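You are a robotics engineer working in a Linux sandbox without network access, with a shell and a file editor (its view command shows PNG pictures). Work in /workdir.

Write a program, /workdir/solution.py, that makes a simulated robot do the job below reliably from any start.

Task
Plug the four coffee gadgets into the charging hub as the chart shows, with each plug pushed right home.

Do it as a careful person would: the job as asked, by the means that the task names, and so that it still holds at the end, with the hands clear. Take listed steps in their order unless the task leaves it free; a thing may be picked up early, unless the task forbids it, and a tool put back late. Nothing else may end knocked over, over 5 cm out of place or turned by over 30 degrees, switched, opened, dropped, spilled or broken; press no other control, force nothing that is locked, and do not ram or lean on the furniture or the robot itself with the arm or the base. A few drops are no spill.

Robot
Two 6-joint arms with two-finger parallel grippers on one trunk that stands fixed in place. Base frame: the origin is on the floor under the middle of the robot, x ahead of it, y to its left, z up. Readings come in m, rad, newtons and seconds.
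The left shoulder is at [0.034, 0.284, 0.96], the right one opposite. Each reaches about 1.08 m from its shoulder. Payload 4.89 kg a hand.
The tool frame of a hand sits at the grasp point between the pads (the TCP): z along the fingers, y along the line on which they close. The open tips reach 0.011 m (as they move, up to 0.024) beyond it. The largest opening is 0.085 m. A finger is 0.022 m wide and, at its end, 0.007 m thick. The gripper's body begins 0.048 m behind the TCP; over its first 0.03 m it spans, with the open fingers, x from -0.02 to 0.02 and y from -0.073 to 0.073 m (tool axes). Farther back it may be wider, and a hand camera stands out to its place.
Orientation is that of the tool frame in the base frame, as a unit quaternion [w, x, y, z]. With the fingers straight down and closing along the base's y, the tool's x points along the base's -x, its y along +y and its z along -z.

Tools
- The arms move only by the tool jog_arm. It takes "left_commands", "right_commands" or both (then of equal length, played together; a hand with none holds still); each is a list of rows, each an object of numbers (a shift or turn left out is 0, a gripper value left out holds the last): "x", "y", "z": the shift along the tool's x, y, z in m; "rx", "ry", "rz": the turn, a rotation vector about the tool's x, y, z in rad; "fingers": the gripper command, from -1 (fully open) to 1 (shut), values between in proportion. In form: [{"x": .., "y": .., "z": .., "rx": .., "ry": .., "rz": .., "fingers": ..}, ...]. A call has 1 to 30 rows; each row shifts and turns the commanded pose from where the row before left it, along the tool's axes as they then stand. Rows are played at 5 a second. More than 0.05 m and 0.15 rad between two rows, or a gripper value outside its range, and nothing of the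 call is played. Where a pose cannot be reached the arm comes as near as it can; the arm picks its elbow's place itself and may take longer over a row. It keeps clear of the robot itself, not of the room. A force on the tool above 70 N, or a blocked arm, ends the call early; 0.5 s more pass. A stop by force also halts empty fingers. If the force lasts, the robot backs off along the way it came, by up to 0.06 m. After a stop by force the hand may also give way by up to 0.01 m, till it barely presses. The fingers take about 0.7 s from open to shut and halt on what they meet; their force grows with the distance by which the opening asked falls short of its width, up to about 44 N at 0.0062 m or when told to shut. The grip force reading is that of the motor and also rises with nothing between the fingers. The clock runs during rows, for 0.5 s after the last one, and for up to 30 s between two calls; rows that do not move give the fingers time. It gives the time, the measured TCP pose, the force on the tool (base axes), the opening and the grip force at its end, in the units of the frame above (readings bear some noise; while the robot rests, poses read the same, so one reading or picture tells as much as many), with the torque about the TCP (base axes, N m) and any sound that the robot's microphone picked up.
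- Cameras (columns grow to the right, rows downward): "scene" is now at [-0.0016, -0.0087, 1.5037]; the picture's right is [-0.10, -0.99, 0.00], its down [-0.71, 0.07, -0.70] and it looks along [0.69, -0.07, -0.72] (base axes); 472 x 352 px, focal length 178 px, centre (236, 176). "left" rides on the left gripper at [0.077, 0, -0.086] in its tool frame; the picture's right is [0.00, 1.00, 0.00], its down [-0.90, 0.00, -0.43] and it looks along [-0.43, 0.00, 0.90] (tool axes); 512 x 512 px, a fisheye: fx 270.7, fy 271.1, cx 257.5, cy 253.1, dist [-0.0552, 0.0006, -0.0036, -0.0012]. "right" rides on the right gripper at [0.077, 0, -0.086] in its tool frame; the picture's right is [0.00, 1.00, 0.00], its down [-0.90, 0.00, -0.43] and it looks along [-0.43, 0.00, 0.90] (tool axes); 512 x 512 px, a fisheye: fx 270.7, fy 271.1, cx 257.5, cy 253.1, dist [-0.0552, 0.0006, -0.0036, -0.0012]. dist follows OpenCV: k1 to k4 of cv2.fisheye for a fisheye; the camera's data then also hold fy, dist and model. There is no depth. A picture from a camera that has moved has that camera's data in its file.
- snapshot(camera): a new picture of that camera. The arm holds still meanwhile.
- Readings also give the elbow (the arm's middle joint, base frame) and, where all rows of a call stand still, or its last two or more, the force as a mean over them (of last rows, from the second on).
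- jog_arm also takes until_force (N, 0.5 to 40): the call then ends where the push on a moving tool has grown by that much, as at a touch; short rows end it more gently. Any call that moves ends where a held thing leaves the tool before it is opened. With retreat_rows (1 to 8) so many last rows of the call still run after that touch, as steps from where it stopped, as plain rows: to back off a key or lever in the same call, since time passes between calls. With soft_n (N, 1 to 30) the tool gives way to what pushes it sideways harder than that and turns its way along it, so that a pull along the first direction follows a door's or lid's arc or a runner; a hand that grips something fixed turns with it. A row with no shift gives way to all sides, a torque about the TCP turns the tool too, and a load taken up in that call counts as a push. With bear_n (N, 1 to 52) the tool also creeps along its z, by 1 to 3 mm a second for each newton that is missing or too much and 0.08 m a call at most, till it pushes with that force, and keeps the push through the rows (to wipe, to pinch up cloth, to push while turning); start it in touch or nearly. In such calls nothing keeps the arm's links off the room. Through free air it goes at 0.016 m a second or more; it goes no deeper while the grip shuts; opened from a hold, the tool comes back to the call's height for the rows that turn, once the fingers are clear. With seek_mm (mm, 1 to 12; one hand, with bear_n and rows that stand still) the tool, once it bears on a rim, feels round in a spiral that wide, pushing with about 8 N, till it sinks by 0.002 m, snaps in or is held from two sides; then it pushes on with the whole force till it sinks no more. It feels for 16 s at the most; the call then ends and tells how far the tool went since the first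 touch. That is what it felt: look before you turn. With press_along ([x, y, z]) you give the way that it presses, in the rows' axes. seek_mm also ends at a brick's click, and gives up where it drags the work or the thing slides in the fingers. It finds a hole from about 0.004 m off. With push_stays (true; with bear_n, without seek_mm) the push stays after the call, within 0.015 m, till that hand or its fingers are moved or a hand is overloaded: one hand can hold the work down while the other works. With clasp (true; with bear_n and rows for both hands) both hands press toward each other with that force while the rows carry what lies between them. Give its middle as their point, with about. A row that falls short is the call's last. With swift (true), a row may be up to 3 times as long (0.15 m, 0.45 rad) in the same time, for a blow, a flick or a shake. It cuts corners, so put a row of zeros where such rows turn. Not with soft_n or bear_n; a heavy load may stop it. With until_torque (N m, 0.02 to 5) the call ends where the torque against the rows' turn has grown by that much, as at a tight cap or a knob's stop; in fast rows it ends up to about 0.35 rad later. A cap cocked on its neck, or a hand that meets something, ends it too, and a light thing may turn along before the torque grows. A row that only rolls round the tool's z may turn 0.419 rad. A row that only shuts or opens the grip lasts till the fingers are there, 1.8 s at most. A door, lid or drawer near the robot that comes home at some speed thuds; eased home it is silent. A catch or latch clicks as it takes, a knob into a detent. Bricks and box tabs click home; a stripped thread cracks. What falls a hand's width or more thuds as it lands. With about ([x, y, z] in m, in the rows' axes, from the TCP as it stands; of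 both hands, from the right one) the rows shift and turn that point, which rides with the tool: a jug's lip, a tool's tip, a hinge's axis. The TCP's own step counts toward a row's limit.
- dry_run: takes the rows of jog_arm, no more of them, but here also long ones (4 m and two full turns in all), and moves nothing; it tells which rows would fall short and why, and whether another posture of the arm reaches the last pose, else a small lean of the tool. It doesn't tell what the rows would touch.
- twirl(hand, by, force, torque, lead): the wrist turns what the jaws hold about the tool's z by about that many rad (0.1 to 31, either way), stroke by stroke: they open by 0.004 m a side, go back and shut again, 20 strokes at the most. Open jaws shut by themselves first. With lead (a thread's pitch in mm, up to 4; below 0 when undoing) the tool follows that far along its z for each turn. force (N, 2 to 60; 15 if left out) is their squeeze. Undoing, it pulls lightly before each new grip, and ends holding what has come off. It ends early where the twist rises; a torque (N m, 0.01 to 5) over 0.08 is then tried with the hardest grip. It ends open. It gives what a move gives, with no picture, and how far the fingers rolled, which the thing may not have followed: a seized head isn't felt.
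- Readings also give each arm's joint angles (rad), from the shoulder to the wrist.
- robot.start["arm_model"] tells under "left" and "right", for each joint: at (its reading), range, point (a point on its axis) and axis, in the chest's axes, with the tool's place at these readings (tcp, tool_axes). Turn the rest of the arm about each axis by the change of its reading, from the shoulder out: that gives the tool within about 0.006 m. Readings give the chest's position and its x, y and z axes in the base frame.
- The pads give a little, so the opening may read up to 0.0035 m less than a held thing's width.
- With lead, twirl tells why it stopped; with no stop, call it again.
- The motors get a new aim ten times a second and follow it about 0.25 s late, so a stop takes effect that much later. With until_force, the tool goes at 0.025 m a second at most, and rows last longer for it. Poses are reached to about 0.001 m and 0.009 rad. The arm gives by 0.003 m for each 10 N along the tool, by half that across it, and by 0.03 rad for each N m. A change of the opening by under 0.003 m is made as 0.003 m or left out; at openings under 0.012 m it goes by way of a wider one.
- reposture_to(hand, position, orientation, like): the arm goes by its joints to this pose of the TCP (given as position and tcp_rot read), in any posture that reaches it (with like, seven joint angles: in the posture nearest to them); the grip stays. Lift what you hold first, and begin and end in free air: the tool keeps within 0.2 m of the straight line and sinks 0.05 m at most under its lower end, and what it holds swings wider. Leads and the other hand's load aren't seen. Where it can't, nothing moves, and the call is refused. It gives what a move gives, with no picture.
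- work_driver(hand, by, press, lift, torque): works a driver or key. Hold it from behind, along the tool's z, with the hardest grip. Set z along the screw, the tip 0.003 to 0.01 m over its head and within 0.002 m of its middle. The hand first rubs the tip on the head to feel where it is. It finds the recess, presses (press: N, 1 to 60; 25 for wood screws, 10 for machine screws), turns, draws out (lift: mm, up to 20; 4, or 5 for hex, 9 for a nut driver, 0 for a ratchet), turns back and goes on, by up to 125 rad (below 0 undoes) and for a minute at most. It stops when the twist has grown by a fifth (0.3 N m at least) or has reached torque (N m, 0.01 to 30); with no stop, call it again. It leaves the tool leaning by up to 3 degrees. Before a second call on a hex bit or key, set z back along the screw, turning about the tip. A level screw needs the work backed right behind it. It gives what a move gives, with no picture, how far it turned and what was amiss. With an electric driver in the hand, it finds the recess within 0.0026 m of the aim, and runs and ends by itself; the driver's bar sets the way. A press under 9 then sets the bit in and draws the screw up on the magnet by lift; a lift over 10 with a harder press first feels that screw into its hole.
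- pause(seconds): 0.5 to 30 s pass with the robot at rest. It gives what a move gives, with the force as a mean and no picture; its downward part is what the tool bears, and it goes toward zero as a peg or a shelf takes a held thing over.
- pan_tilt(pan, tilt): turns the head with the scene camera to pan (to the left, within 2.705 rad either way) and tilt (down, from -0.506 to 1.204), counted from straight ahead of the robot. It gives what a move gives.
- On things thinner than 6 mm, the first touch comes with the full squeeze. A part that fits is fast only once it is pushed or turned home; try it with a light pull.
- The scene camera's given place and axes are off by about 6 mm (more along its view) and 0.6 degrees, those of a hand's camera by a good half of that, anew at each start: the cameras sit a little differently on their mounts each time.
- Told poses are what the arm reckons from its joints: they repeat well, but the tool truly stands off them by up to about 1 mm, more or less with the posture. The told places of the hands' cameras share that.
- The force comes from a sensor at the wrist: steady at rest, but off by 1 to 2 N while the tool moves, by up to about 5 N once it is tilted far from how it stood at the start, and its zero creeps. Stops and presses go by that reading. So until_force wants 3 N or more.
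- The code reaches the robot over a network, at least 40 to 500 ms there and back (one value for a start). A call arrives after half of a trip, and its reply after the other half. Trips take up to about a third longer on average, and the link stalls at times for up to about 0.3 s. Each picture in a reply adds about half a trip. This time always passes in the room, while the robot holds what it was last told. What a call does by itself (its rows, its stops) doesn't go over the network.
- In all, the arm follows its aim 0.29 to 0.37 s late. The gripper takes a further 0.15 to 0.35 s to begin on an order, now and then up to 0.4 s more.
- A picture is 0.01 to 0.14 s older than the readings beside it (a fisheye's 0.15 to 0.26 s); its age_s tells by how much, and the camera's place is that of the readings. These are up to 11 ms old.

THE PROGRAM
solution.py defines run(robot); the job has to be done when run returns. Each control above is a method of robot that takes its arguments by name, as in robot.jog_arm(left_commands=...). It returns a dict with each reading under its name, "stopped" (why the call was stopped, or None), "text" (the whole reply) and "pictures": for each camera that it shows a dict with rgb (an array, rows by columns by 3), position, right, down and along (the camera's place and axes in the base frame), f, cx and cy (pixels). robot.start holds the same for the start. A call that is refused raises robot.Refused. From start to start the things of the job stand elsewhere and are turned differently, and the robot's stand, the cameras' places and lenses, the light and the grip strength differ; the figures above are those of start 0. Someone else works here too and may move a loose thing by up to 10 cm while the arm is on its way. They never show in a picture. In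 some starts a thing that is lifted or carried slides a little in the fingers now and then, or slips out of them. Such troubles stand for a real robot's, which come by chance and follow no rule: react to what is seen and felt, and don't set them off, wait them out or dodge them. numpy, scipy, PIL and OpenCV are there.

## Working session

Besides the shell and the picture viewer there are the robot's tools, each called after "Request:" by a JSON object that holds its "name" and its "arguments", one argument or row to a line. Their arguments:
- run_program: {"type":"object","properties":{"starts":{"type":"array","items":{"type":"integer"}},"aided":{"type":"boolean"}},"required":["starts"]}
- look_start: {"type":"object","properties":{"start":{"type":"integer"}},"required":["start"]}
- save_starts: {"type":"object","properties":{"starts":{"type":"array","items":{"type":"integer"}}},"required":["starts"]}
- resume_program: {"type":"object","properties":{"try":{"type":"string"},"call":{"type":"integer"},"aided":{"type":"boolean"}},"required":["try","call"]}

Start 0 reads:
time: 0.0
left_position: [0.5259, 0.1941, 1.081]
left_tcp_rot: [0.0, 0.0, 1.0, 0.0]
left_ft_force: [0.0, 0.0, 0.0]
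left_moment: [0.0, 0.0, 0.0]
left_width: 0.0851
left_finger_force: 0.0
left_joint angles: [0.19, 0.031, 0.0, 1.698, 1.73, 1.571, 0.19]
left_elbow: [0.0708, 0.4108, 1.3851]
right_position: [0.5223, -0.2034, 1.0748]
right_tcp_rot: [0.0, 0.0, 1.0, 0.001]
right_ft_force: [0.0, 0.0, 0.0]
right_moment: [0.0, 0.0, 0.0]
right_width: 0.0851
right_finger_force: 0.0
right_joint angles: [0.173, 0.016, 0.0, 1.73, 1.745, 1.571, 0.173]
right_elbow: [0.0649, -0.412, 1.3849]
chest position: [0.0001, 0.0001, 0.96]
chest axes: [[1.0, 0.0, 0.0], [0.0, 1.0, 0.0], [0.0, 0.0, 1.0]]
head pan, tilt: [-0.103, 0.799]
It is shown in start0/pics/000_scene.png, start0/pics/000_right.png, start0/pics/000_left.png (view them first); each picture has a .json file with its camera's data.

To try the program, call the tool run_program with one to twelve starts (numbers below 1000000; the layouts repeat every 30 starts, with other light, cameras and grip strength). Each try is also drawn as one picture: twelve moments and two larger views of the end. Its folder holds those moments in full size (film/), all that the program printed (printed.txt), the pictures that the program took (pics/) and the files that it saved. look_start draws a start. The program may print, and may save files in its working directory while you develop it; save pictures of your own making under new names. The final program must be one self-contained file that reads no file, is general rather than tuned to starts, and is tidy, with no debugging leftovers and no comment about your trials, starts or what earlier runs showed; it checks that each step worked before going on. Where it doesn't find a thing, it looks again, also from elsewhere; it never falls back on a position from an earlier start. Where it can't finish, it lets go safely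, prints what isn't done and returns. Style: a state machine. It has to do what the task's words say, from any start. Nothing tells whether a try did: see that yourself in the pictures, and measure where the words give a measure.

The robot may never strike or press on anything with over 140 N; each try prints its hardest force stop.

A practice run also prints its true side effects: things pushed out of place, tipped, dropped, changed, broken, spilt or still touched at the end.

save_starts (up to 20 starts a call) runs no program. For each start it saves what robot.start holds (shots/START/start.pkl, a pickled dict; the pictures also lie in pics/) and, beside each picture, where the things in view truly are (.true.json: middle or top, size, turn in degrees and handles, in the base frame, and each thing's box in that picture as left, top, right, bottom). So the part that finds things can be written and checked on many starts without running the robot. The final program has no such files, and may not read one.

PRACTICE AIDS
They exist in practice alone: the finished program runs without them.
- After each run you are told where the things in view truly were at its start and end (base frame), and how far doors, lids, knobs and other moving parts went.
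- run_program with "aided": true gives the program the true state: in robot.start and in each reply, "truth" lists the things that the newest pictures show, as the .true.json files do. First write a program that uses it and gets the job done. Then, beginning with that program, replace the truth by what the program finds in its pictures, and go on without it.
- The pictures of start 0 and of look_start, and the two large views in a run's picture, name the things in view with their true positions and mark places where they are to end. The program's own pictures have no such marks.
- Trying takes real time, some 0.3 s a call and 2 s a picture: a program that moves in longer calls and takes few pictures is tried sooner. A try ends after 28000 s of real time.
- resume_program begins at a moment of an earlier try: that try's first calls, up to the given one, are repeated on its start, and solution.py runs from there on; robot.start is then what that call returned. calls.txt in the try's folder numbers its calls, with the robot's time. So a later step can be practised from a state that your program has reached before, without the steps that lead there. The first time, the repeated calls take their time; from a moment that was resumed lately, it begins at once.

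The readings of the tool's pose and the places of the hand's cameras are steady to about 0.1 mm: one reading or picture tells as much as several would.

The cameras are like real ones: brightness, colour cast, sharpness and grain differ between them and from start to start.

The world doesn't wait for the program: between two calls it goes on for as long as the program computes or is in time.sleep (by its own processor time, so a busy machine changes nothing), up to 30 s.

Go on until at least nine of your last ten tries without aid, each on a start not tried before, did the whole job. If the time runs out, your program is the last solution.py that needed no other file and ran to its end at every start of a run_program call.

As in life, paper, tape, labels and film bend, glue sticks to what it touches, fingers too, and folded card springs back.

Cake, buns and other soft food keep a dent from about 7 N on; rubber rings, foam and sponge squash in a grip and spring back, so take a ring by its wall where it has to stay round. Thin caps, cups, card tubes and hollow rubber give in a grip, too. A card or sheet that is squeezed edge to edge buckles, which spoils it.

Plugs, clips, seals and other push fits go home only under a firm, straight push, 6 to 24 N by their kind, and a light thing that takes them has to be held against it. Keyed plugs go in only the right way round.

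```bash
cd /workdir && ls -laR . | head -50 && cat start0/pics/*.json; nproc; free -g; python3 -c "import cv2, scipy, numpy; print(cv2.__version__, scipy.__version__, numpy.__version__)"; pip list 2>/dev/null
```

```text
.:
total 16
drwxr-xr-x  4 agent agent 4096 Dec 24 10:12 .
drwxr-xr-x 22 root  root  4096 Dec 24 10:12 ..
drwxr-xr-x  2 agent agent 4096 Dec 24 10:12 pics
drwxr-xr-x  3 agent agent 4096 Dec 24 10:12 start0

./pics:
total 8
drwxr-xr-x 2 agent agent 4096 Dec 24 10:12 .
drwxr-xr-x 4 agent agent 4096 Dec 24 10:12 ..

./start0:
total 12
drwxr-xr-x 3 agent agent 4096 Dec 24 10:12 .
drwxr-xr-x 4 agent agent 4096 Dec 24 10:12 ..
drwxr-xr-x 2 agent agent 4096 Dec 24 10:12 pics

./start0/pics:
total 992
drwxr-xr-x 2 agent agent   4096 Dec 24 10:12 .
drwxr-xr-x 3 agent agent   4096 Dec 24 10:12 ..
-rw-r--r-- 1 agent agent    275 Jan  1  1970 000_left.json
-rw-r--r-- 1 agent agent 386296 Jan  1  1970 000_left.png
-rw-r--r-- 1 agent agent    271 Jan  1  1970 000_right.json
-rw-r--r-- 1 agent agent 358536 Jan  1  1970 000_right.png
-rw-r--r-- 1 agent agent    199 Jan  1  1970 000_scene.json
-rw-r--r-- 1 agent agent 245610 Jan  1  1970 000_scene.png
{"position": [0.4495, 0.1945, 1.1674], "right": [0.0004, 1.0, -0.0001], "down": [0.9022, -0.0004, 0.4312], "along": [0.4312, -0.0003, -0.9022], "f": 270.7, "cx": 257.5, "cy": 253.1, "fy": 271.1, "dist": [-0.0552, 0.0006, -0.0036, -0.0012], "model": "fisheye", "age_s": 0.213}{"position": [0.4453, -0.2042, 1.161], "right": [0.0005, 1.0, 0.0008], "down": [0.902, -0.0008, 0.4316], "along": [0.4316, 0.0005, -0.902], "f": 270.7, "cx": 257.5, "cy": 253.1, "fy": 271.1, "dist": [-0.0552, 0.0006, -0.0036, -0.0012], "model": "fisheye", "age_s": 0.219}{"position": [-0.0016, -0.0087, 1.5037], "right": [-0.1032, -0.9947, 0.0], "down": [-0.713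, 0.074, -0.6973], "along": [0.6936, -0.0719, -0.7168], "f": 178.2, "cx": 236.0, "cy": 176.0, "age_s": 0.032}2
               total        used        free      shared  buff/cache   available
Mem:               3           0           3           0           0           3
Swap:              0           0           0
4.12.0 1.16.1 2.3.5
```

View /workdir/start0/pics/000_scene.png

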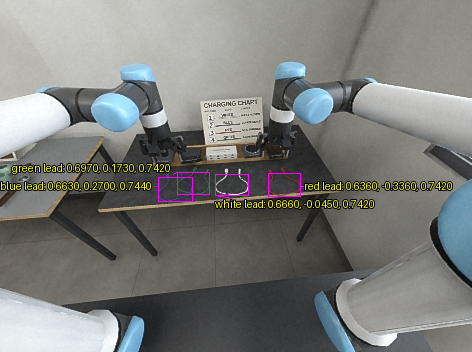

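View /workdir/start0/pics/000_right.png

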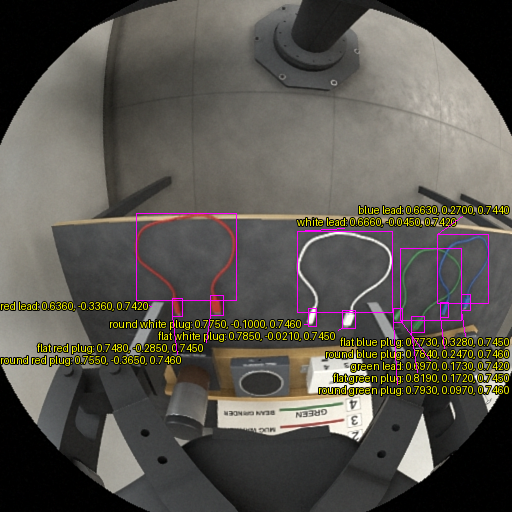

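View /workdir/start0/pics/000_left.png

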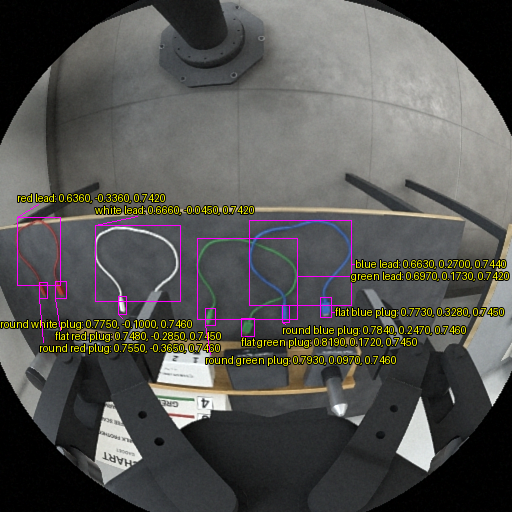

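Request:
{"name": "save_starts", "arguments": {
  "starts": [0,1,2,3,4,5,6,7,8,9,10,11,12,13,14,15,16,17,18,19]
}}

```text
shots/0: start.pkl, pics/000_scene.true.json, pics/000_right.true.json, pics/000_left.true.json
shots/1: start.pkl, pics/000_scene.true.json, pics/000_right.true.json, pics/000_left.true.json
shots/2: start.pkl, pics/000_scene.true.json, pics/000_right.true.json, pics/000_left.true.json
shots/3: start.pkl, pics/000_scene.true.json, pics/000_right.true.json, pics/000_left.true.json
shots/4: start.pkl, pics/000_scene.true.json, pics/000_right.true.json, pics/000_left.true.json
shots/5: start.pkl, pics/000_scene.true.json, pics/000_right.true.json, pics/000_left.true.json
shots/6: start.pkl, pics/000_scene.true.json, pics/000_right.true.json, pics/000_left.true.json
shots/7: start.pkl, pics/000_scene.true.json, pics/000_right.true.json, pics/000_left.true.json
shots/8: start.pkl, pics/000_scene.true.json, pics/000_right.true.json, pics/000_left.true.json
shots/9: start.pkl, pics/000_scene.true.json, pics/000_right.true.json, pics/000_left.true.json
shots/10: start.pkl, pics/000_scene.true.json, pics/000_right.true.json, pics/000_left.true.json
shots/11: start.pkl, pics/000_scene.true.json, pics/000_right.true.json, pics/000_left.true.json
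shots/12: start.pkl, pics/000_scene.true.json, pics/000_right.true.json, pics/000_left.true.json
shots/13: start.pkl, pics/000_scene.true.json, pics/000_right.true.json, pics/000_left.true.json
shots/14: start.pkl, pics/000_scene.true.json, pics/000_right.true.json, pics/000_left.true.json
shots/15: start.pkl, pics/000_scene.true.json, pics/000_right.true.json, pics/000_left.true.json
shots/16: start.pkl, pics/000_scene.true.json, pics/000_right.true.json, pics/000_left.true.json
shots/17: start.pkl, pics/000_scene.true.json, pics/000_right.true.json, pics/000_left.true.json
shots/18: start.pkl, pics/000_scene.true.json, pics/000_right.true.json, pics/000_left.true.json
shots/19: start.pkl, pics/000_scene.true.json, pics/000_right.true.json, pics/000_left.true.json
```

Request:
{"name": "look_start", "arguments": {
  "start": 1
}}

```text
time: 0.0
left_position: [0.5217, 0.2052, 1.1274]
left_tcp_rot: [0.0, 0.0, 1.0, 0.0]
left_ft_force: [0.0, 0.0, 0.0]
left_moment: [0.0, 0.0, 0.0]
left_width: 0.0851
left_finger_force: 0.0
left_joint angles: [0.169, -0.002, 0.0, 1.611, 1.611, 1.571, 0.169]
left_elbow: [0.058, 0.4129, 1.3852]
right_position: [0.5586, -0.2029, 1.0541]
right_tcp_rot: [0.0, 0.0, 1.0, 0.0]
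right_ft_force: [0.0, 0.0, 0.0]
right_moment: [0.0, 0.0, 0.0]
right_width: 0.0851
right_finger_force: 0.1
right_joint angles: [0.162, 0.105, 0.0, 1.688, 1.792, 1.571, 0.161]
right_elbow: [0.1031, -0.406, 1.383]
chest position: [0.0, 0.0001, 0.96]
chest axes: [[1.0, 0.0, 0.0], [0.0, 1.0, 0.0], [0.0, 0.0, 1.0]]
head pan, tilt: [0.023, 0.597]
pictures: runs/002_start1/pics/000_scene.png, runs/002_start1/pics/000_right.png, runs/002_start1/pics/000_left.png
```

```bash
cd /workdir && ls shots/0 shots/0/pics && python3 -c "
import json
for c in ['scene','right','left']:
    d=json.load(open(f'shots/0/pics/000_{c}.true.json'))
    print(c); 
    if isinstance(d,list):
        for x in d: print(x)
    else: print(d)
import pickle
s=pickle.load(open('shots/0/start.pkl','rb'))
for k,v in s.items():
    if k=='pictures':
        for c,p in v.items(): print(c,{a:(b if a!='rgb' else b.shape) for a,b in p.items()})
    else: print(k,v)
"
```

```text
shots/0:
pics
start.pkl

shots/0/pics:
000_left.json
000_left.png
000_left.true.json
000_right.json
000_right.png
000_right.true.json
000_scene.json
000_scene.png
000_scene.true.json
scene
{'time_s': 0.0, 'things': [{'name': 'white lead', 'centre': [0.666, -0.045, 0.742], 'corners': [[0.639, 0.039, 0.742], [0.616, -0.116, 0.742], [0.754, -0.097, 0.746], [0.764, -0.018, 0.745]], 'top_z': 0.746, 'box': [215, 174, 248, 195]}, {'name': 'flat white plug', 'centre': [0.785, -0.021, 0.745], 'size': [0.017, 0.011, 0.046], 'yaw': -97.0, 'tilt': 90, 'foot_top_z': [0.74, 0.751]}, {'name': 'round white plug', 'centre': [0.775, -0.1, 0.746], 'size': [0.012, 0.012, 0.046], 'yaw': -97.0, 'tilt': 90, 'foot_top_z': [0.74, 0.752]}, {'name': 'blue lead', 'centre': [0.663, 0.27, 0.744], 'corners': [[0.753, 0.324, 0.745], [0.605, 0.327, 0.742], [0.624, 0.192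, 0.746], [0.763, 0.244, 0.747]], 'top_z': 0.747, 'box': [158, 177, 192, 201]}, {'name': 'flat blue plug', 'centre': [0.773, 0.328, 0.745], 'size': [0.017, 0.011, 0.046], 'yaw': -80.0, 'tilt': 90, 'foot_top_z': [0.74, 0.751]}, {'name': 'round blue plug', 'centre': [0.784, 0.247, 0.746], 'size': [0.012, 0.012, 0.046], 'yaw': -84.0, 'tilt': 88, 'foot_top_z': [0.74, 0.753]}, {'name': 'red lead', 'centre': [0.636, -0.336, 0.742], 'corners': [[0.727, -0.287, 0.745], [0.586, -0.266, 0.742], [0.602, -0.416, 0.742], [0.734, -0.367, 0.746]], 'top_z': 0.746, 'box': [268, 173, 300, 196]}, {'name': 'flat red plug', 'centre': [0.748, -0.285, 0.745], 'size': [0.017, 0.011, 0.046], 'yaw': -85.0, 'tilt': 90, 'foot_top_z': [0.74, 0.751]}, {'name': 'round red plug', 'centre': [0.755, -0.365, 0.746], 'size': [0.012, 0.012, 0.046], 'yaw': -85.0, 'tilt': 90, 'foot_top_z': [0.74, 0.752]}, {'name': 'green lead', 'centre': [0.697, 0.173, 0.742], 'corners': [[0.688, 0.261, 0.742], [0.634, 0.115, 0.742], [0.773, 0.104, 0.746], [0.8, 0.179, 0.745]], 'top_z': 0.746, 'box': [177, 172, 209, 194]}, {'name': 'flat green plug', 'centre': [0.819, 0.172, 0.745], 'size': [0.017, 0.011, 0.046], 'yaw': -109.0, 'tilt': 90, 'foot_top_z': [0.74, 0.751]}, {'name': 'round green plug', 'centre': [0.793, 0.097, 0.746], 'size': [0.012, 0.012, 0.046], 'yaw': -109.0, 'tilt': 90, 'foot_top_z': [0.74, 0.752]}]}
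right
{'time_s': 0.0, 'things': [{'name': 'white lead', 'centre': [0.666, -0.045, 0.742], 'corners': [[0.639, 0.039, 0.742], [0.616, -0.116, 0.742], [0.754, -0.097, 0.746], [0.764, -0.018, 0.745]], 'top_z': 0.746, 'box': [297, 231, 392, 312]}, {'name': 'flat white plug', 'centre': [0.785, -0.021, 0.745], 'size': [0.017, 0.011, 0.046], 'yaw': -97.0, 'tilt': 90, 'foot_top_z': [0.74, 0.751], 'box': [342, 310, 355, 328]}, {'name': 'round white plug', 'centre': [0.775, -0.1, 0.746], 'size': [0.012, 0.012, 0.046], 'yaw': -97.0, 'tilt': 90, 'foot_top_z': [0.74, 0.752], 'box': [308, 308, 316, 326]}, {'name': 'blue lead', 'centre': [0.663, 0.27, 0.744], 'corners': [[0.753, 0.324, 0.745], [0.605, 0.327, 0.742], [0.624, 0.192, 0.746], [0.763, 0.244, 0.747]], 'top_z': 0.747, 'box': [437, 234, 488, 303]}, {'name': 'flat blue plug', 'centre': [0.773, 0.328, 0.745], 'size': [0.017, 0.011, 0.046], 'yaw': -80.0, 'tilt': 90, 'foot_top_z': [0.74, 0.751], 'box': [461, 294, 470, 310]}, {'name': 'round blue plug', 'centre': [0.784, 0.247, 0.746], 'size': [0.012, 0.012, 0.046], 'yaw': -84.0, 'tilt': 88, 'foot_top_z': [0.74, 0.753], 'box': [440, 302, 448, 317]}, {'name': 'red lead', 'centre': [0.636, -0.336, 0.742], 'corners': [[0.727, -0.287, 0.745], [0.586, -0.266, 0.742], [0.602, -0.416, 0.742], [0.734, -0.367, 0.746]], 'top_z': 0.746, 'box': [136, 213, 236, 300]}, {'name': 'flat red plug', 'centre': [0.748, -0.285, 0.745], 'size': [0.017, 0.011, 0.046], 'yaw': -85.0, 'tilt': 90, 'foot_top_z': [0.74, 0.751], 'box': [210, 295, 223, 315]}, {'name': 'round red plug', 'centre': [0.755, -0.365, 0.746], 'size': [0.012, 0.012, 0.046], 'yaw': -85.0, 'tilt': 90, 'foot_top_z': [0.74, 0.752], 'box': [172, 298, 182, 316]}, {'name': 'green lead', 'centre': [0.697, 0.173, 0.742], 'corners': [[0.688, 0.261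, 0.742], [0.634, 0.115, 0.742], [0.773, 0.104, 0.746], [0.8, 0.179, 0.745]], 'top_z': 0.746, 'box': [400, 248, 461, 320]}, {'name': 'flat green plug', 'centre': [0.819, 0.172, 0.745], 'size': [0.017, 0.011, 0.046], 'yaw': -109.0, 'tilt': 90, 'foot_top_z': [0.74, 0.751], 'box': [411, 316, 424, 332]}, {'name': 'round green plug', 'centre': [0.793, 0.097, 0.746], 'size': [0.012, 0.012, 0.046], 'yaw': -109.0, 'tilt': 90, 'foot_top_z': [0.74, 0.752], 'box': [393, 308, 402, 322]}]}
left
{'time_s': 0.0, 'things': [{'name': 'white lead', 'centre': [0.666, -0.045, 0.742], 'corners': [[0.639, 0.039, 0.742], [0.616, -0.116, 0.742], [0.754, -0.097, 0.746], [0.764, -0.018, 0.745]], 'top_z': 0.746, 'box': [95, 225, 180, 301]}, {'name': 'flat white plug', 'centre': [0.785, -0.021, 0.745], 'size': [0.017, 0.011, 0.046], 'yaw': -97.0, 'tilt': 90, 'foot_top_z': [0.74, 0.751]}, {'name': 'round white plug', 'centre': [0.775, -0.1, 0.746], 'size': [0.012, 0.012, 0.046], 'yaw': -97.0, 'tilt': 90, 'foot_top_z': [0.74, 0.752], 'box': [118, 296, 126, 314]}, {'name': 'blue lead', 'centre': [0.663, 0.27, 0.744], 'corners': [[0.753, 0.324, 0.745], [0.605, 0.327, 0.742], [0.624, 0.192, 0.746], [0.763, 0.244, 0.747]], 'top_z': 0.747, 'box': [249, 220, 351, 305]}, {'name': 'flat blue plug', 'centre': [0.773, 0.328, 0.745], 'size': [0.017, 0.011, 0.046], 'yaw': -80.0, 'tilt': 90, 'foot_top_z': [0.74, 0.751], 'box': [320, 297, 331, 317]}, {'name': 'round blue plug', 'centre': [0.784, 0.247, 0.746], 'size': [0.012, 0.012, 0.046], 'yaw': -84.0, 'tilt': 88, 'foot_top_z': [0.74, 0.753], 'box': [282, 305, 289, 322]}, {'name': 'red lead', 'centre': [0.636, -0.336, 0.742], 'corners': [[0.727, -0.287, 0.745], [0.586, -0.266, 0.742], [0.602, -0.416, 0.742], [0.734, -0.367, 0.746]], 'top_z': 0.746, 'box': [17, 217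, 60, 285]}, {'name': 'flat red plug', 'centre': [0.748, -0.285, 0.745], 'size': [0.017, 0.011, 0.046], 'yaw': -85.0, 'tilt': 90, 'foot_top_z': [0.74, 0.751], 'box': [55, 281, 66, 298]}, {'name': 'round red plug', 'centre': [0.755, -0.365, 0.746], 'size': [0.012, 0.012, 0.046], 'yaw': -85.0, 'tilt': 90, 'foot_top_z': [0.74, 0.752], 'box': [39, 282, 47, 298]}, {'name': 'green lead', 'centre': [0.697, 0.173, 0.742], 'corners': [[0.688, 0.261, 0.742], [0.634, 0.115, 0.742], [0.773, 0.104, 0.746], [0.8, 0.179, 0.745]], 'top_z': 0.746, 'box': [197, 238, 297, 319]}, {'name': 'flat green plug', 'centre': [0.819, 0.172, 0.745], 'size': [0.017, 0.011, 0.046], 'yaw': -109.0, 'tilt': 90, 'foot_top_z': [0.74, 0.751], 'box': [241, 318, 254, 336]}, {'name': 'round green plug', 'centre': [0.793, 0.097, 0.746], 'size': [0.012, 0.012, 0.046], 'yaw': -109.0, 'tilt': 90, 'foot_top_z': [0.74, 0.752], 'box': [205, 308, 215, 325]}]}
stopped None
text time: 0.0
left_position: [0.5259, 0.1941, 1.081]
left_tcp_rot: [0.0, 0.0, 1.0, 0.0]
left_ft_force: [0.0, 0.0, 0.0]
left_moment: [0.0, 0.0, 0.0]
left_width: 0.0851
left_finger_force: 0.0
left_joint angles: [0.19, 0.031, 0.0, 1.698, 1.73, 1.571, 0.19]
left_elbow: [0.0708, 0.4108, 1.3851]
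right_position: [0.5223, -0.2034, 1.0748]
right_tcp_rot: [0.0, 0.0, 1.0, 0.001]
right_ft_force: [0.0, 0.0, 0.0]
right_moment: [0.0, 0.0, 0.0]
right_width: 0.0851
right_finger_force: 0.0
right_joint angles: [0.173, 0.016, 0.0, 1.73, 1.745, 1.571, 0.173]
right_elbow: [0.0649, -0.412, 1.3849]
chest position: [0.0001, 0.0001, 0.96]
chest axes: [[1.0, 0.0, 0.0], [0.0, 1.0, 0.0], [0.0, 0.0, 1.0]]
head pan, tilt: [-0.103, 0.799]
time 0.0
left_position [0.5259, 0.1941, 1.081]
left_tcp_rot [0.0, 0.0, 1.0, 0.0]
left_ft_force [0.0, 0.0, 0.0]
left_moment [0.0, 0.0, 0.0]
left_width 0.0851
left_finger_force 0.0
left_joint angles [0.19, 0.031, 0.0, 1.698, 1.73, 1.571, 0.19]
left_elbow [0.0708, 0.4108, 1.3851]
right_position [0.5223, -0.2034, 1.0748]
right_tcp_rot [0.0, 0.0, 1.0, 0.001]
right_ft_force [0.0, 0.0, 0.0]
right_moment [0.0, 0.0, 0.0]
right_width 0.0851
right_finger_force 0.0
right_joint angles [0.173, 0.016, 0.0, 1.73, 1.745, 1.571, 0.173]
right_elbow [0.0649, -0.412, 1.3849]
chest position [0.0001, 0.0001, 0.96]
chest axes [[1.0, 0.0, 0.0], [0.0, 1.0, 0.0], [0.0, 0.0, 1.0]]
head pan, tilt [-0.103, 0.799]
scene {'position': array([-0.0016, -0.0087,  1.5037]), 'right': array([-0.1032, -0.9947,  0.    ]), 'down': array([-0.713 ,  0.074 , -0.6973]), 'along': array([ 0.6936, -0.0719, -0.7168]), 'f': 178.2, 'cx': 236.0, 'cy': 176.0, 'age_s': 0.032, 'rgb': (352, 472, 3)}
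right {'position': array([ 0.4453, -0.2042,  1.161 ]), 'right': array([5.e-04, 1.e+00, 8.e-04]), 'down': array([ 9.020e-01, -8.000e-04,  4.316e-01]), 'along': array([ 4.316e-01,  5.000e-04, -9.020e-01]), 'f': 270.7, 'cx': 257.5, 'cy': 253.1, 'fy': 271.1, 'dist': array([-0.0552,  0.0006, -0.0036, -0.0012]), 'model': 'fisheye', 'age_s': 0.219, 'rgb': (512, 512, 3)}
left {'position': array([0.4495, 0.1945, 1.1674]), 'right': array([ 4.e-04,  1.e+00, -1.e-04]), 'down': array([ 9.022e-01, -4.000e-04,  4.312e-01]), 'along': array([ 4.312e-01, -3.000e-04, -9.022e-01]), 'f': 270.7, 'cx': 257.5, 'cy': 253.1, 'fy': 271.1, 'dist': array([-0.0552,  0.0006, -0.0036, -0.0012]), 'model': 'fisheye', 'age_s': 0.213, 'rgb': (512, 512, 3)}
arm_model {'left': {'at': [0.18972, 0.03072, 0.0, 1.69855, 1.72927, 1.5708, 0.18972], 'range': [[-2.96706, 2.96706], [-1.65806, 1.95477], [0.0, 0.0], [0.03491, 2.86234], [-1.15192, 4.76475], [-2.96706, 2.96706], [-3.05433, 3.05433]], 'point': [[0.06, 0.42, 0.0], [0.034, 0.2845, 0.0], [0.034, 0.2845, 0.0], [0.0715, 0.4107, 0.4248], [0.4516, 0.3377, 0.363], [0.4277, 0.2129, 0.363], [0.5259, 0.1941, 0.263]], 'axis': [[0.0, 0.0, -1.0], [0.1886, 0.982, 0.0], [0.0, 0.0, 0.0], [0.1886, 0.982, 0.0], [-0.1886, -0.982, 0.0], [0.982, -0.1886, 0.0002], [-0.0001, 0.0001, 1.0]], 'slides': [False, False, False, False, False, False, False], 'tcp': [0.5259, 0.194, 0.121], 'tool_axes': [[-1.0, 0.0001, -0.0001], [0.0001, 1.0, -0.0001], [0.0001, -0.0001, -1.0]]}, 'right': {'at': [0.17226, 0.01501, 0.0, 1.73014, 1.74603, 1.56992, 0.17261], 'range': [[-2.96706, 2.96706], [-1.65806, 1.95477], [0.0, 0.0], [0.03491, 2.86234], [-1.15192, 4.76475], [-2.96706, 2.96706], [-3.05433, 3.05433]], 'point': [[0.06, -0.42, 0.0], [0.0364, -0.284, 0.0], [0.0364, -0.284, 0.0], [0.0651, -0.412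, 0.425], [0.4454, -0.3459, 0.3569], [0.4237, -0.2207, 0.3569], [0.5223, -0.2035, 0.257]], 'axis': [[0.0, 0.0, 1.0], [-0.1713, 0.9852, 0.0], [0.0, 0.0, 0.0], [-0.1713, 0.9852, 0.0], [0.1713, -0.9852, 0.0], [-0.9852, -0.1713, -0.0008], [0.0006, 0.0009, -1.0]], 'slides': [False, False, False, False, False, False, False], 'tcp': [0.5224, -0.2034, 0.115], 'tool_axes': [[-1.0, 0.0005, -0.0006], [0.0005, 1.0, 0.0009], [0.0006, 0.0009, -1.0]]}}
```

Request:
{"name": "save_starts", "arguments": {
  "starts": [20,21,22,23,24,25,26,27,28,29]
}}

```text
shots/20: start.pkl, pics/000_scene.true.json, pics/000_right.true.json, pics/000_left.true.json
shots/21: start.pkl, pics/000_scene.true.json, pics/000_right.true.json, pics/000_left.true.json
shots/22: start.pkl, pics/000_scene.true.json, pics/000_right.true.json, pics/000_left.true.json
shots/23: start.pkl, pics/000_scene.true.json, pics/000_right.true.json, pics/000_left.true.json
shots/24: start.pkl, pics/000_scene.true.json, pics/000_right.true.json, pics/000_left.true.json
shots/25: start.pkl, pics/000_scene.true.json, pics/000_right.true.json, pics/000_left.true.json
shots/26: start.pkl, pics/000_scene.true.json, pics/000_right.true.json, pics/000_left.true.json
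shots/27: start.pkl, pics/000_scene.true.json, pics/000_right.true.json, pics/000_left.true.json
shots/28: start.pkl, pics/000_scene.true.json, pics/000_right.true.json, pics/000_left.true.json
shots/29: start.pkl, pics/000_scene.true.json, pics/000_right.true.json, pics/000_left.true.json
```

View /workdir/runs/002_start1/pics/000_scene.png

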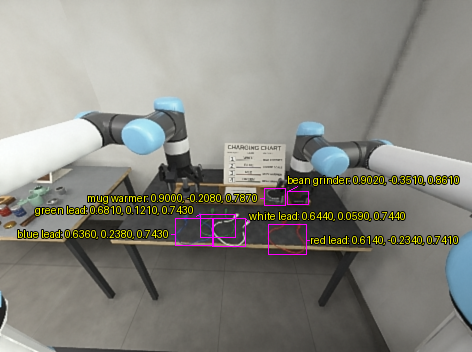

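```bash
cd /workdir && python3 -c "
import json
for s in range(30):
    T={}
    for c in ['scene','right','left']:
        d=json.load(open(f'shots/{s}/pics/000_{c}.true.json'))
        for x in d['things']: T[x['name']]=x
    print('== start',s)
    for n,x in sorted(T.items()):
        if 'plug' in n or 'lead' in n: continue
        print('  ',{k:v for k,v in x.items() if k!='box'})
" | head -150
```

```text
== start 0
== start 1
   {'name': 'bean grinder', 'centre': [0.902, -0.351, 0.861], 'size': [0.095, 0.115, 0.182], 'yaw': -86.0, 'tilt': 0, 'foot_top_z': [0.77, 0.952]}
   {'name': 'mug warmer', 'centre': [0.9, -0.208, 0.787], 'size': [0.12, 0.115, 0.034], 'yaw': -96.0, 'tilt': 0, 'foot_top_z': [0.77, 0.804]}
== start 2
   {'name': 'bean grinder', 'centre': [0.917, -0.293, 0.861], 'size': [0.095, 0.115, 0.182], 'yaw': -89.0, 'tilt': 0, 'foot_top_z': [0.77, 0.952]}
   {'name': 'coffee scale', 'centre': [0.913, 0.239, 0.788], 'size': [0.13, 0.115, 0.036], 'yaw': -99.0, 'tilt': 0, 'foot_top_z': [0.77, 0.806]}
   {'name': 'milk frother', 'centre': [0.911, 0.397, 0.885], 'size': [0.095, 0.115, 0.23], 'yaw': -81.0, 'tilt': 0, 'foot_top_z': [0.77, 1.0]}
   {'name': 'mug warmer', 'centre': [0.889, -0.141, 0.786], 'size': [0.12, 0.115, 0.034], 'yaw': -91.0, 'tilt': 2, 'foot_top_z': [0.767, 0.805]}
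== start 3
   {'name': 'bean grinder', 'centre': [0.896, -0.255, 0.86], 'size': [0.095, 0.115, 0.182], 'yaw': -92.0, 'tilt': 2, 'foot_top_z': [0.767, 0.953]}
   {'name': 'coffee scale', 'centre': [0.912, 0.314, 0.788], 'size': [0.13, 0.115, 0.036], 'yaw': -85.0, 'tilt': 0, 'foot_top_z': [0.77, 0.806]}
   {'name': 'milk frother', 'centre': [0.922, 0.45, 0.885], 'size': [0.095, 0.115, 0.23], 'yaw': -90.0, 'tilt': 0, 'foot_top_z': [0.77, 1.0]}
== start 4
   {'name': 'bean grinder', 'centre': [0.921, -0.282, 0.861], 'size': [0.095, 0.115, 0.182], 'yaw': -89.0, 'tilt': 0, 'foot_top_z': [0.77, 0.952]}
   {'name': 'mug warmer', 'centre': [0.911, -0.149, 0.787], 'size': [0.12, 0.115, 0.034], 'yaw': -88.0, 'tilt': 0, 'foot_top_z': [0.77, 0.804]}
== start 5
   {'name': 'bean grinder', 'centre': [0.89, -0.227, 0.86], 'size': [0.095, 0.115, 0.182], 'yaw': -90.0, 'tilt': 2, 'foot_top_z': [0.767, 0.953]}
== start 6
   {'name': 'bean grinder', 'centre': [0.911, -0.255, 0.861], 'size': [0.095, 0.115, 0.182], 'yaw': -86.0, 'tilt': 0, 'foot_top_z': [0.77, 0.952]}
   {'name': 'coffee scale', 'centre': [0.898, 0.305, 0.787], 'size': [0.13, 0.115, 0.036], 'yaw': -91.0, 'tilt': 2, 'foot_top_z': [0.767, 0.807]}
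   {'name': 'mug warmer', 'centre': [0.903, -0.106, 0.787], 'size': [0.12, 0.115, 0.034], 'yaw': -93.0, 'tilt': 0, 'foot_top_z': [0.77, 0.804]}
== start 7
== start 8
   {'name': 'bean grinder', 'centre': [0.898, -0.353, 0.86], 'size': [0.095, 0.115, 0.182], 'yaw': -90.0, 'tilt': 2, 'foot_top_z': [0.767, 0.953]}
   {'name': 'mug warmer', 'centre': [0.905, -0.182, 0.787], 'size': [0.12, 0.115, 0.034], 'yaw': -88.0, 'tilt': 0, 'foot_top_z': [0.77, 0.804]}
== start 9
   {'name': 'bean grinder', 'centre': [0.897, -0.361, 0.86], 'size': [0.095, 0.115, 0.182], 'yaw': -94.0, 'tilt': 2, 'foot_top_z': [0.767, 0.953]}
   {'name': 'coffee scale', 'centre': [0.905, 0.177, 0.788], 'size': [0.13, 0.115, 0.036], 'yaw': -86.0, 'tilt': 0, 'foot_top_z': [0.77, 0.806]}
   {'name': 'milk frother', 'centre': [0.915, 0.319, 0.885], 'size': [0.095, 0.115, 0.23], 'yaw': -94.0, 'tilt': 0, 'foot_top_z': [0.77, 1.0]}
   {'name': 'mug warmer', 'centre': [0.905, -0.197, 0.787], 'size': [0.12, 0.115, 0.034], 'yaw': -86.0, 'tilt': 0, 'foot_top_z': [0.77, 0.804]}
== start 10
   {'name': 'bean grinder', 'centre': [0.919, -0.344, 0.861], 'size': [0.095, 0.115, 0.182], 'yaw': -90.0, 'tilt': 0, 'foot_top_z': [0.77, 0.952]}
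   {'name': 'mug warmer', 'centre': [0.904, -0.178, 0.787], 'size': [0.12, 0.115, 0.034], 'yaw': -90.0, 'tilt': 0, 'foot_top_z': [0.77, 0.804]}
== start 11
   {'name': 'bean grinder', 'centre': [0.901, -0.345, 0.861], 'size': [0.095, 0.115, 0.182], 'yaw': -81.0, 'tilt': 0, 'foot_top_z': [0.77, 0.952]}
   {'name': 'coffee scale', 'centre': [0.896, 0.195, 0.787], 'size': [0.13, 0.115, 0.036], 'yaw': -84.0, 'tilt': 2, 'foot_top_z': [0.767, 0.807]}
   {'name': 'mug warmer', 'centre': [0.915, -0.185, 0.787], 'size': [0.12, 0.115, 0.034], 'yaw': -82.0, 'tilt': 0, 'foot_top_z': [0.77, 0.804]}
== start 12
   {'name': 'bean grinder', 'centre': [0.915, -0.351, 0.861], 'size': [0.095, 0.115, 0.182], 'yaw': -95.0, 'tilt': 0, 'foot_top_z': [0.77, 0.952]}
   {'name': 'coffee scale', 'centre': [0.902, 0.18, 0.787], 'size': [0.13, 0.115, 0.036], 'yaw': -89.0, 'tilt': 2, 'foot_top_z': [0.767, 0.807]}
   {'name': 'milk frother', 'centre': [0.916, 0.332, 0.885], 'size': [0.095, 0.115, 0.23], 'yaw': -85.0, 'tilt': 0, 'foot_top_z': [0.77, 1.0]}
   {'name': 'mug warmer', 'centre': [0.906, -0.198, 0.787], 'size': [0.12, 0.115, 0.034], 'yaw': -88.0, 'tilt': 0, 'foot_top_z': [0.77, 0.804]}
== start 13
   {'name': 'bean grinder', 'centre': [0.909, -0.345, 0.861], 'size': [0.095, 0.115, 0.182], 'yaw': -87.0, 'tilt': 0, 'foot_top_z': [0.77, 0.952]}
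   {'name': 'coffee scale', 'centre': [0.906, 0.181, 0.788], 'size': [0.13, 0.115, 0.036], 'yaw': -92.0, 'tilt': 0, 'foot_top_z': [0.77, 0.806]}
   {'name': 'milk frother', 'centre': [0.911, 0.347, 0.885], 'size': [0.095, 0.115, 0.23], 'yaw': -98.0, 'tilt': 0, 'foot_top_z': [0.77, 1.0]}
   {'name': 'mug warmer', 'centre': [0.909, -0.201, 0.787], 'size': [0.12, 0.115, 0.034], 'yaw': -84.0, 'tilt': 0, 'foot_top_z': [0.77, 0.804]}
== start 14
   {'name': 'bean grinder', 'centre': [0.918, -0.385, 0.861], 'size': [0.095, 0.115, 0.182], 'yaw': -93.0, 'tilt': 0, 'foot_top_z': [0.77, 0.952]}
   {'name': 'mug warmer', 'centre': [0.895, -0.254, 0.786], 'size': [0.12, 0.115, 0.034], 'yaw': -93.0, 'tilt': 2, 'foot_top_z': [0.767, 0.805]}
== start 15
   {'name': 'bean grinder', 'centre': [0.917, -0.301, 0.861], 'size': [0.095, 0.115, 0.182], 'yaw': -81.0, 'tilt': 0, 'foot_top_z': [0.77, 0.952]}
   {'name': 'mug warmer', 'centre': [0.91, -0.128, 0.787], 'size': [0.12, 0.115, 0.034], 'yaw': -85.0, 'tilt': 0, 'foot_top_z': [0.77, 0.804]}
== start 16
== start 17
   {'name': 'bean grinder', 'centre': [0.913, -0.282, 0.861], 'size': [0.095, 0.115, 0.182], 'yaw': -93.0, 'tilt': 0, 'foot_top_z': [0.77, 0.952]}
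== start 18
   {'name': 'bean grinder', 'centre': [0.9, -0.344, 0.861], 'size': [0.095, 0.115, 0.182], 'yaw': -79.0, 'tilt': 0, 'foot_top_z': [0.77, 0.952]}
   {'name': 'mug warmer', 'centre': [0.907, -0.203, 0.787], 'size': [0.12, 0.115, 0.034], 'yaw': -84.0, 'tilt': 0, 'foot_top_z': [0.77, 0.804]}
== start 19
   {'name': 'bean grinder', 'centre': [0.885, -0.349, 0.86], 'size': [0.095, 0.115, 0.182], 'yaw': -89.0, 'tilt': 2, 'foot_top_z': [0.767, 0.953]}
   {'name': 'milk frother', 'centre': [0.886, 0.351, 0.884], 'size': [0.095, 0.115, 0.23], 'yaw': -88.0, 'tilt': 2, 'foot_top_z': [0.767, 1.001]}
   {'name': 'mug warmer', 'centre': [0.922, -0.2, 0.787], 'size': [0.12, 0.115, 0.034], 'yaw': -90.0, 'tilt': 0, 'foot_top_z': [0.77, 0.804]}
== start 20
   {'name': 'bean grinder', 'centre': [0.918, -0.33, 0.861], 'size': [0.095, 0.115, 0.182], 'yaw': -90.0, 'tilt': 0, 'foot_top_z': [0.77, 0.952]}
== start 21
   {'name': 'bean grinder', 'centre': [0.922, -0.35, 0.861], 'size': [0.095, 0.115, 0.182], 'yaw': -90.0, 'tilt': 0, 'foot_top_z': [0.77, 0.952]}
   {'name': 'mug warmer', 'centre': [0.901, -0.193, 0.787], 'size': [0.12, 0.115, 0.034], 'yaw': -99.0, 'tilt': 0, 'foot_top_z': [0.77, 0.804]}
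== start 22
   {'name': 'bean grinder', 'centre': [0.901, -0.338, 0.861], 'size': [0.095, 0.115, 0.182], 'yaw': -103.0, 'tilt': 0, 'foot_top_z': [0.77, 0.952]}
   {'name': 'coffee scale', 'centre': [0.922, 0.2, 0.788], 'size': [0.13, 0.115, 0.036], 'yaw': -90.0, 'tilt': 0, 'foot_top_z': [0.77, 0.806]}
   {'name': 'milk frother', 'centre': [0.918, 0.333, 0.885], 'size': [0.095, 0.115, 0.23], 'yaw': -85.0, 'tilt': 0, 'foot_top_z': [0.77, 1.0]}
   {'name': 'mug warmer', 'centre': [0.916, -0.198, 0.787], 'size': [0.12, 0.115, 0.034], 'yaw': -84.0, 'tilt': 0, 'foot_top_z': [0.77, 0.804]}
== start 23
   {'name': 'bean grinder', 'centre': [0.891, -0.229, 0.86], 'size': [0.095, 0.115, 0.182], 'yaw': -86.0, 'tilt': 2, 'foot_top_z': [0.767, 0.953]}
   {'name': 'coffee scale', 'centre': [0.893, 0.298, 0.787], 'size': [0.13, 0.115, 0.036], 'yaw': -89.0, 'tilt': 2, 'foot_top_z': [0.767, 0.807]}
   {'name': 'milk frother', 'centre': [0.912, 0.443, 0.885], 'size': [0.095, 0.115, 0.23], 'yaw': -101.0, 'tilt': 0, 'foot_top_z': [0.77, 1.0]}
   {'name': 'mug warmer', 'centre': [0.906, -0.09, 0.787], 'size': [0.12, 0.115, 0.034], 'yaw': -92.0, 'tilt': 0, 'foot_top_z': [0.77, 0.804]}
== start 24
   {'name': 'bean grinder', 'centre': [0.917, -0.361, 0.861], 'size': [0.095, 0.115, 0.182], 'yaw': -94.0, 'tilt': 0, 'foot_top_z': [0.77, 0.952]}
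   {'name': 'coffee scale', 'centre': [0.905, 0.203, 0.788], 'size': [0.13, 0.115, 0.036], 'yaw': -80.0, 'tilt': 0, 'foot_top_z': [0.77, 0.806]}
   {'name': 'milk frother', 'centre': [0.916, 0.358, 0.885], 'size': [0.095, 0.115, 0.23], 'yaw': -89.0, 'tilt': 0, 'foot_top_z': [0.77, 1.0]}
   {'name': 'mug warmer', 'centre': [0.912, -0.189, 0.787], 'size': [0.12, 0.115, 0.034], 'yaw': -94.0, 'tilt': 0, 'foot_top_z': [0.77, 0.804]}
== start 25
   {'name': 'bean grinder', 'centre': [0.911, -0.431, 0.861], 'size': [0.095, 0.115, 0.182], 'yaw': -85.0, 'tilt': 0, 'foot_top_z': [0.77, 0.952]}
   {'name': 'coffee scale', 'centre': [0.909, 0.101, 0.788], 'size': [0.13, 0.115, 0.036], 'yaw': -90.0, 'tilt': 0, 'foot_top_z': [0.77, 0.806]}
   {'name': 'milk frother', 'centre': [0.899, 0.249, 0.885], 'size': [0.095, 0.115, 0.23], 'yaw': -98.0, 'tilt': 0, 'foot_top_z': [0.77, 1.0]}
   {'name': 'mug warmer', 'centre': [0.901, -0.289, 0.787], 'size': [0.12, 0.115, 0.034], 'yaw': -85.0, 'tilt': 0, 'foot_top_z': [0.77, 0.804]}
== start 26
   {'name': 'bean grinder', 'centre': [0.904, -0.249, 0.861], 'size': [0.095, 0.115, 0.182], 'yaw': -93.0, 'tilt': 0, 'foot_top_z': [0.77, 0.952]}
   {'name': 'milk frother', 'centre': [0.891, 0.451, 0.884], 'size': [0.095, 0.115, 0.23], 'yaw': -90.0, 'tilt': 2, 'foot_top_z': [0.767, 1.001]}
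== start 27
   {'name': 'bean grinder', 'centre': [0.921, -0.397, 0.861], 'size': [0.095, 0.115, 0.182], 'yaw': -87.0, 'tilt': 0, 'foot_top_z': [0.77, 0.952]}
   {'name': 'milk frother', 'centre': [0.911, 0.295, 0.885], 'size': [0.095, 0.115, 0.23], 'yaw': -92.0, 'tilt': 0, 'foot_top_z': [0.77, 1.0]}
   {'name': 'mug warmer', 'centre': [0.907, -0.247, 0.787], 'size': [0.12, 0.115, 0.034], 'yaw': -94.0, 'tilt': 0, 'foot_top_z': [0.77, 0.804]}
== start 28
   {'name': 'bean grinder', 'centre': [0.92, -0.343, 0.861], 'size': [0.095, 0.115, 0.182], 'yaw': -93.0, 'tilt': 0, 'foot_top_z': [0.77, 0.952]}
   {'name': 'coffee scale', 'centre': [0.911, 0.197, 0.788], 'size': [0.13, 0.115, 0.036], 'yaw': -96.0, 'tilt': 0, 'foot_top_z': [0.77, 0.806]}
   {'name': 'milk frother', 'centre': [0.911, 0.353, 0.885], 'size': [0.095, 0.115, 0.23], 'yaw': -94.0, 'tilt': 0, 'foot_top_z': [0.77, 1.0]}
   {'name': 'mug warmer', 'centre': [0.906, -0.202, 0.787], 'size': [0.12, 0.115, 0.034], 'yaw': -92.0, 'tilt': 0, 'foot_top_z': [0.77, 0.804]}
== start 29
```

```bash
cd /workdir && mkdir -p tmp && python3 -c "
import pickle,numpy as np,cv2
for g in range(3):
  ims=[]
  for s in range(g*10,g*10+10):
    d=pickle.load(open(f'shots/{s}/start.pkl','rb'))
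    im=d['pictures']['scene']['rgb'][60:290,80:400]
    im=cv2.resize(im,None,fx=1.5,fy=1.5,interpolation=cv2.INTER_CUBIC).copy()
    cv2.putText(im,str(s),(5,20),0,0.7,(255,255,0),2)
    ims.append(im)
  ims+= [np.zeros_like(ims[0])]*2
  M=np.vstack([np.hstack(ims[i*4:i*4+4]) for i in range(3)])
  cv2.imwrite(f'tmp/scenes{g}.png',M[...,::-1])
"
```

```text
(no output)
```

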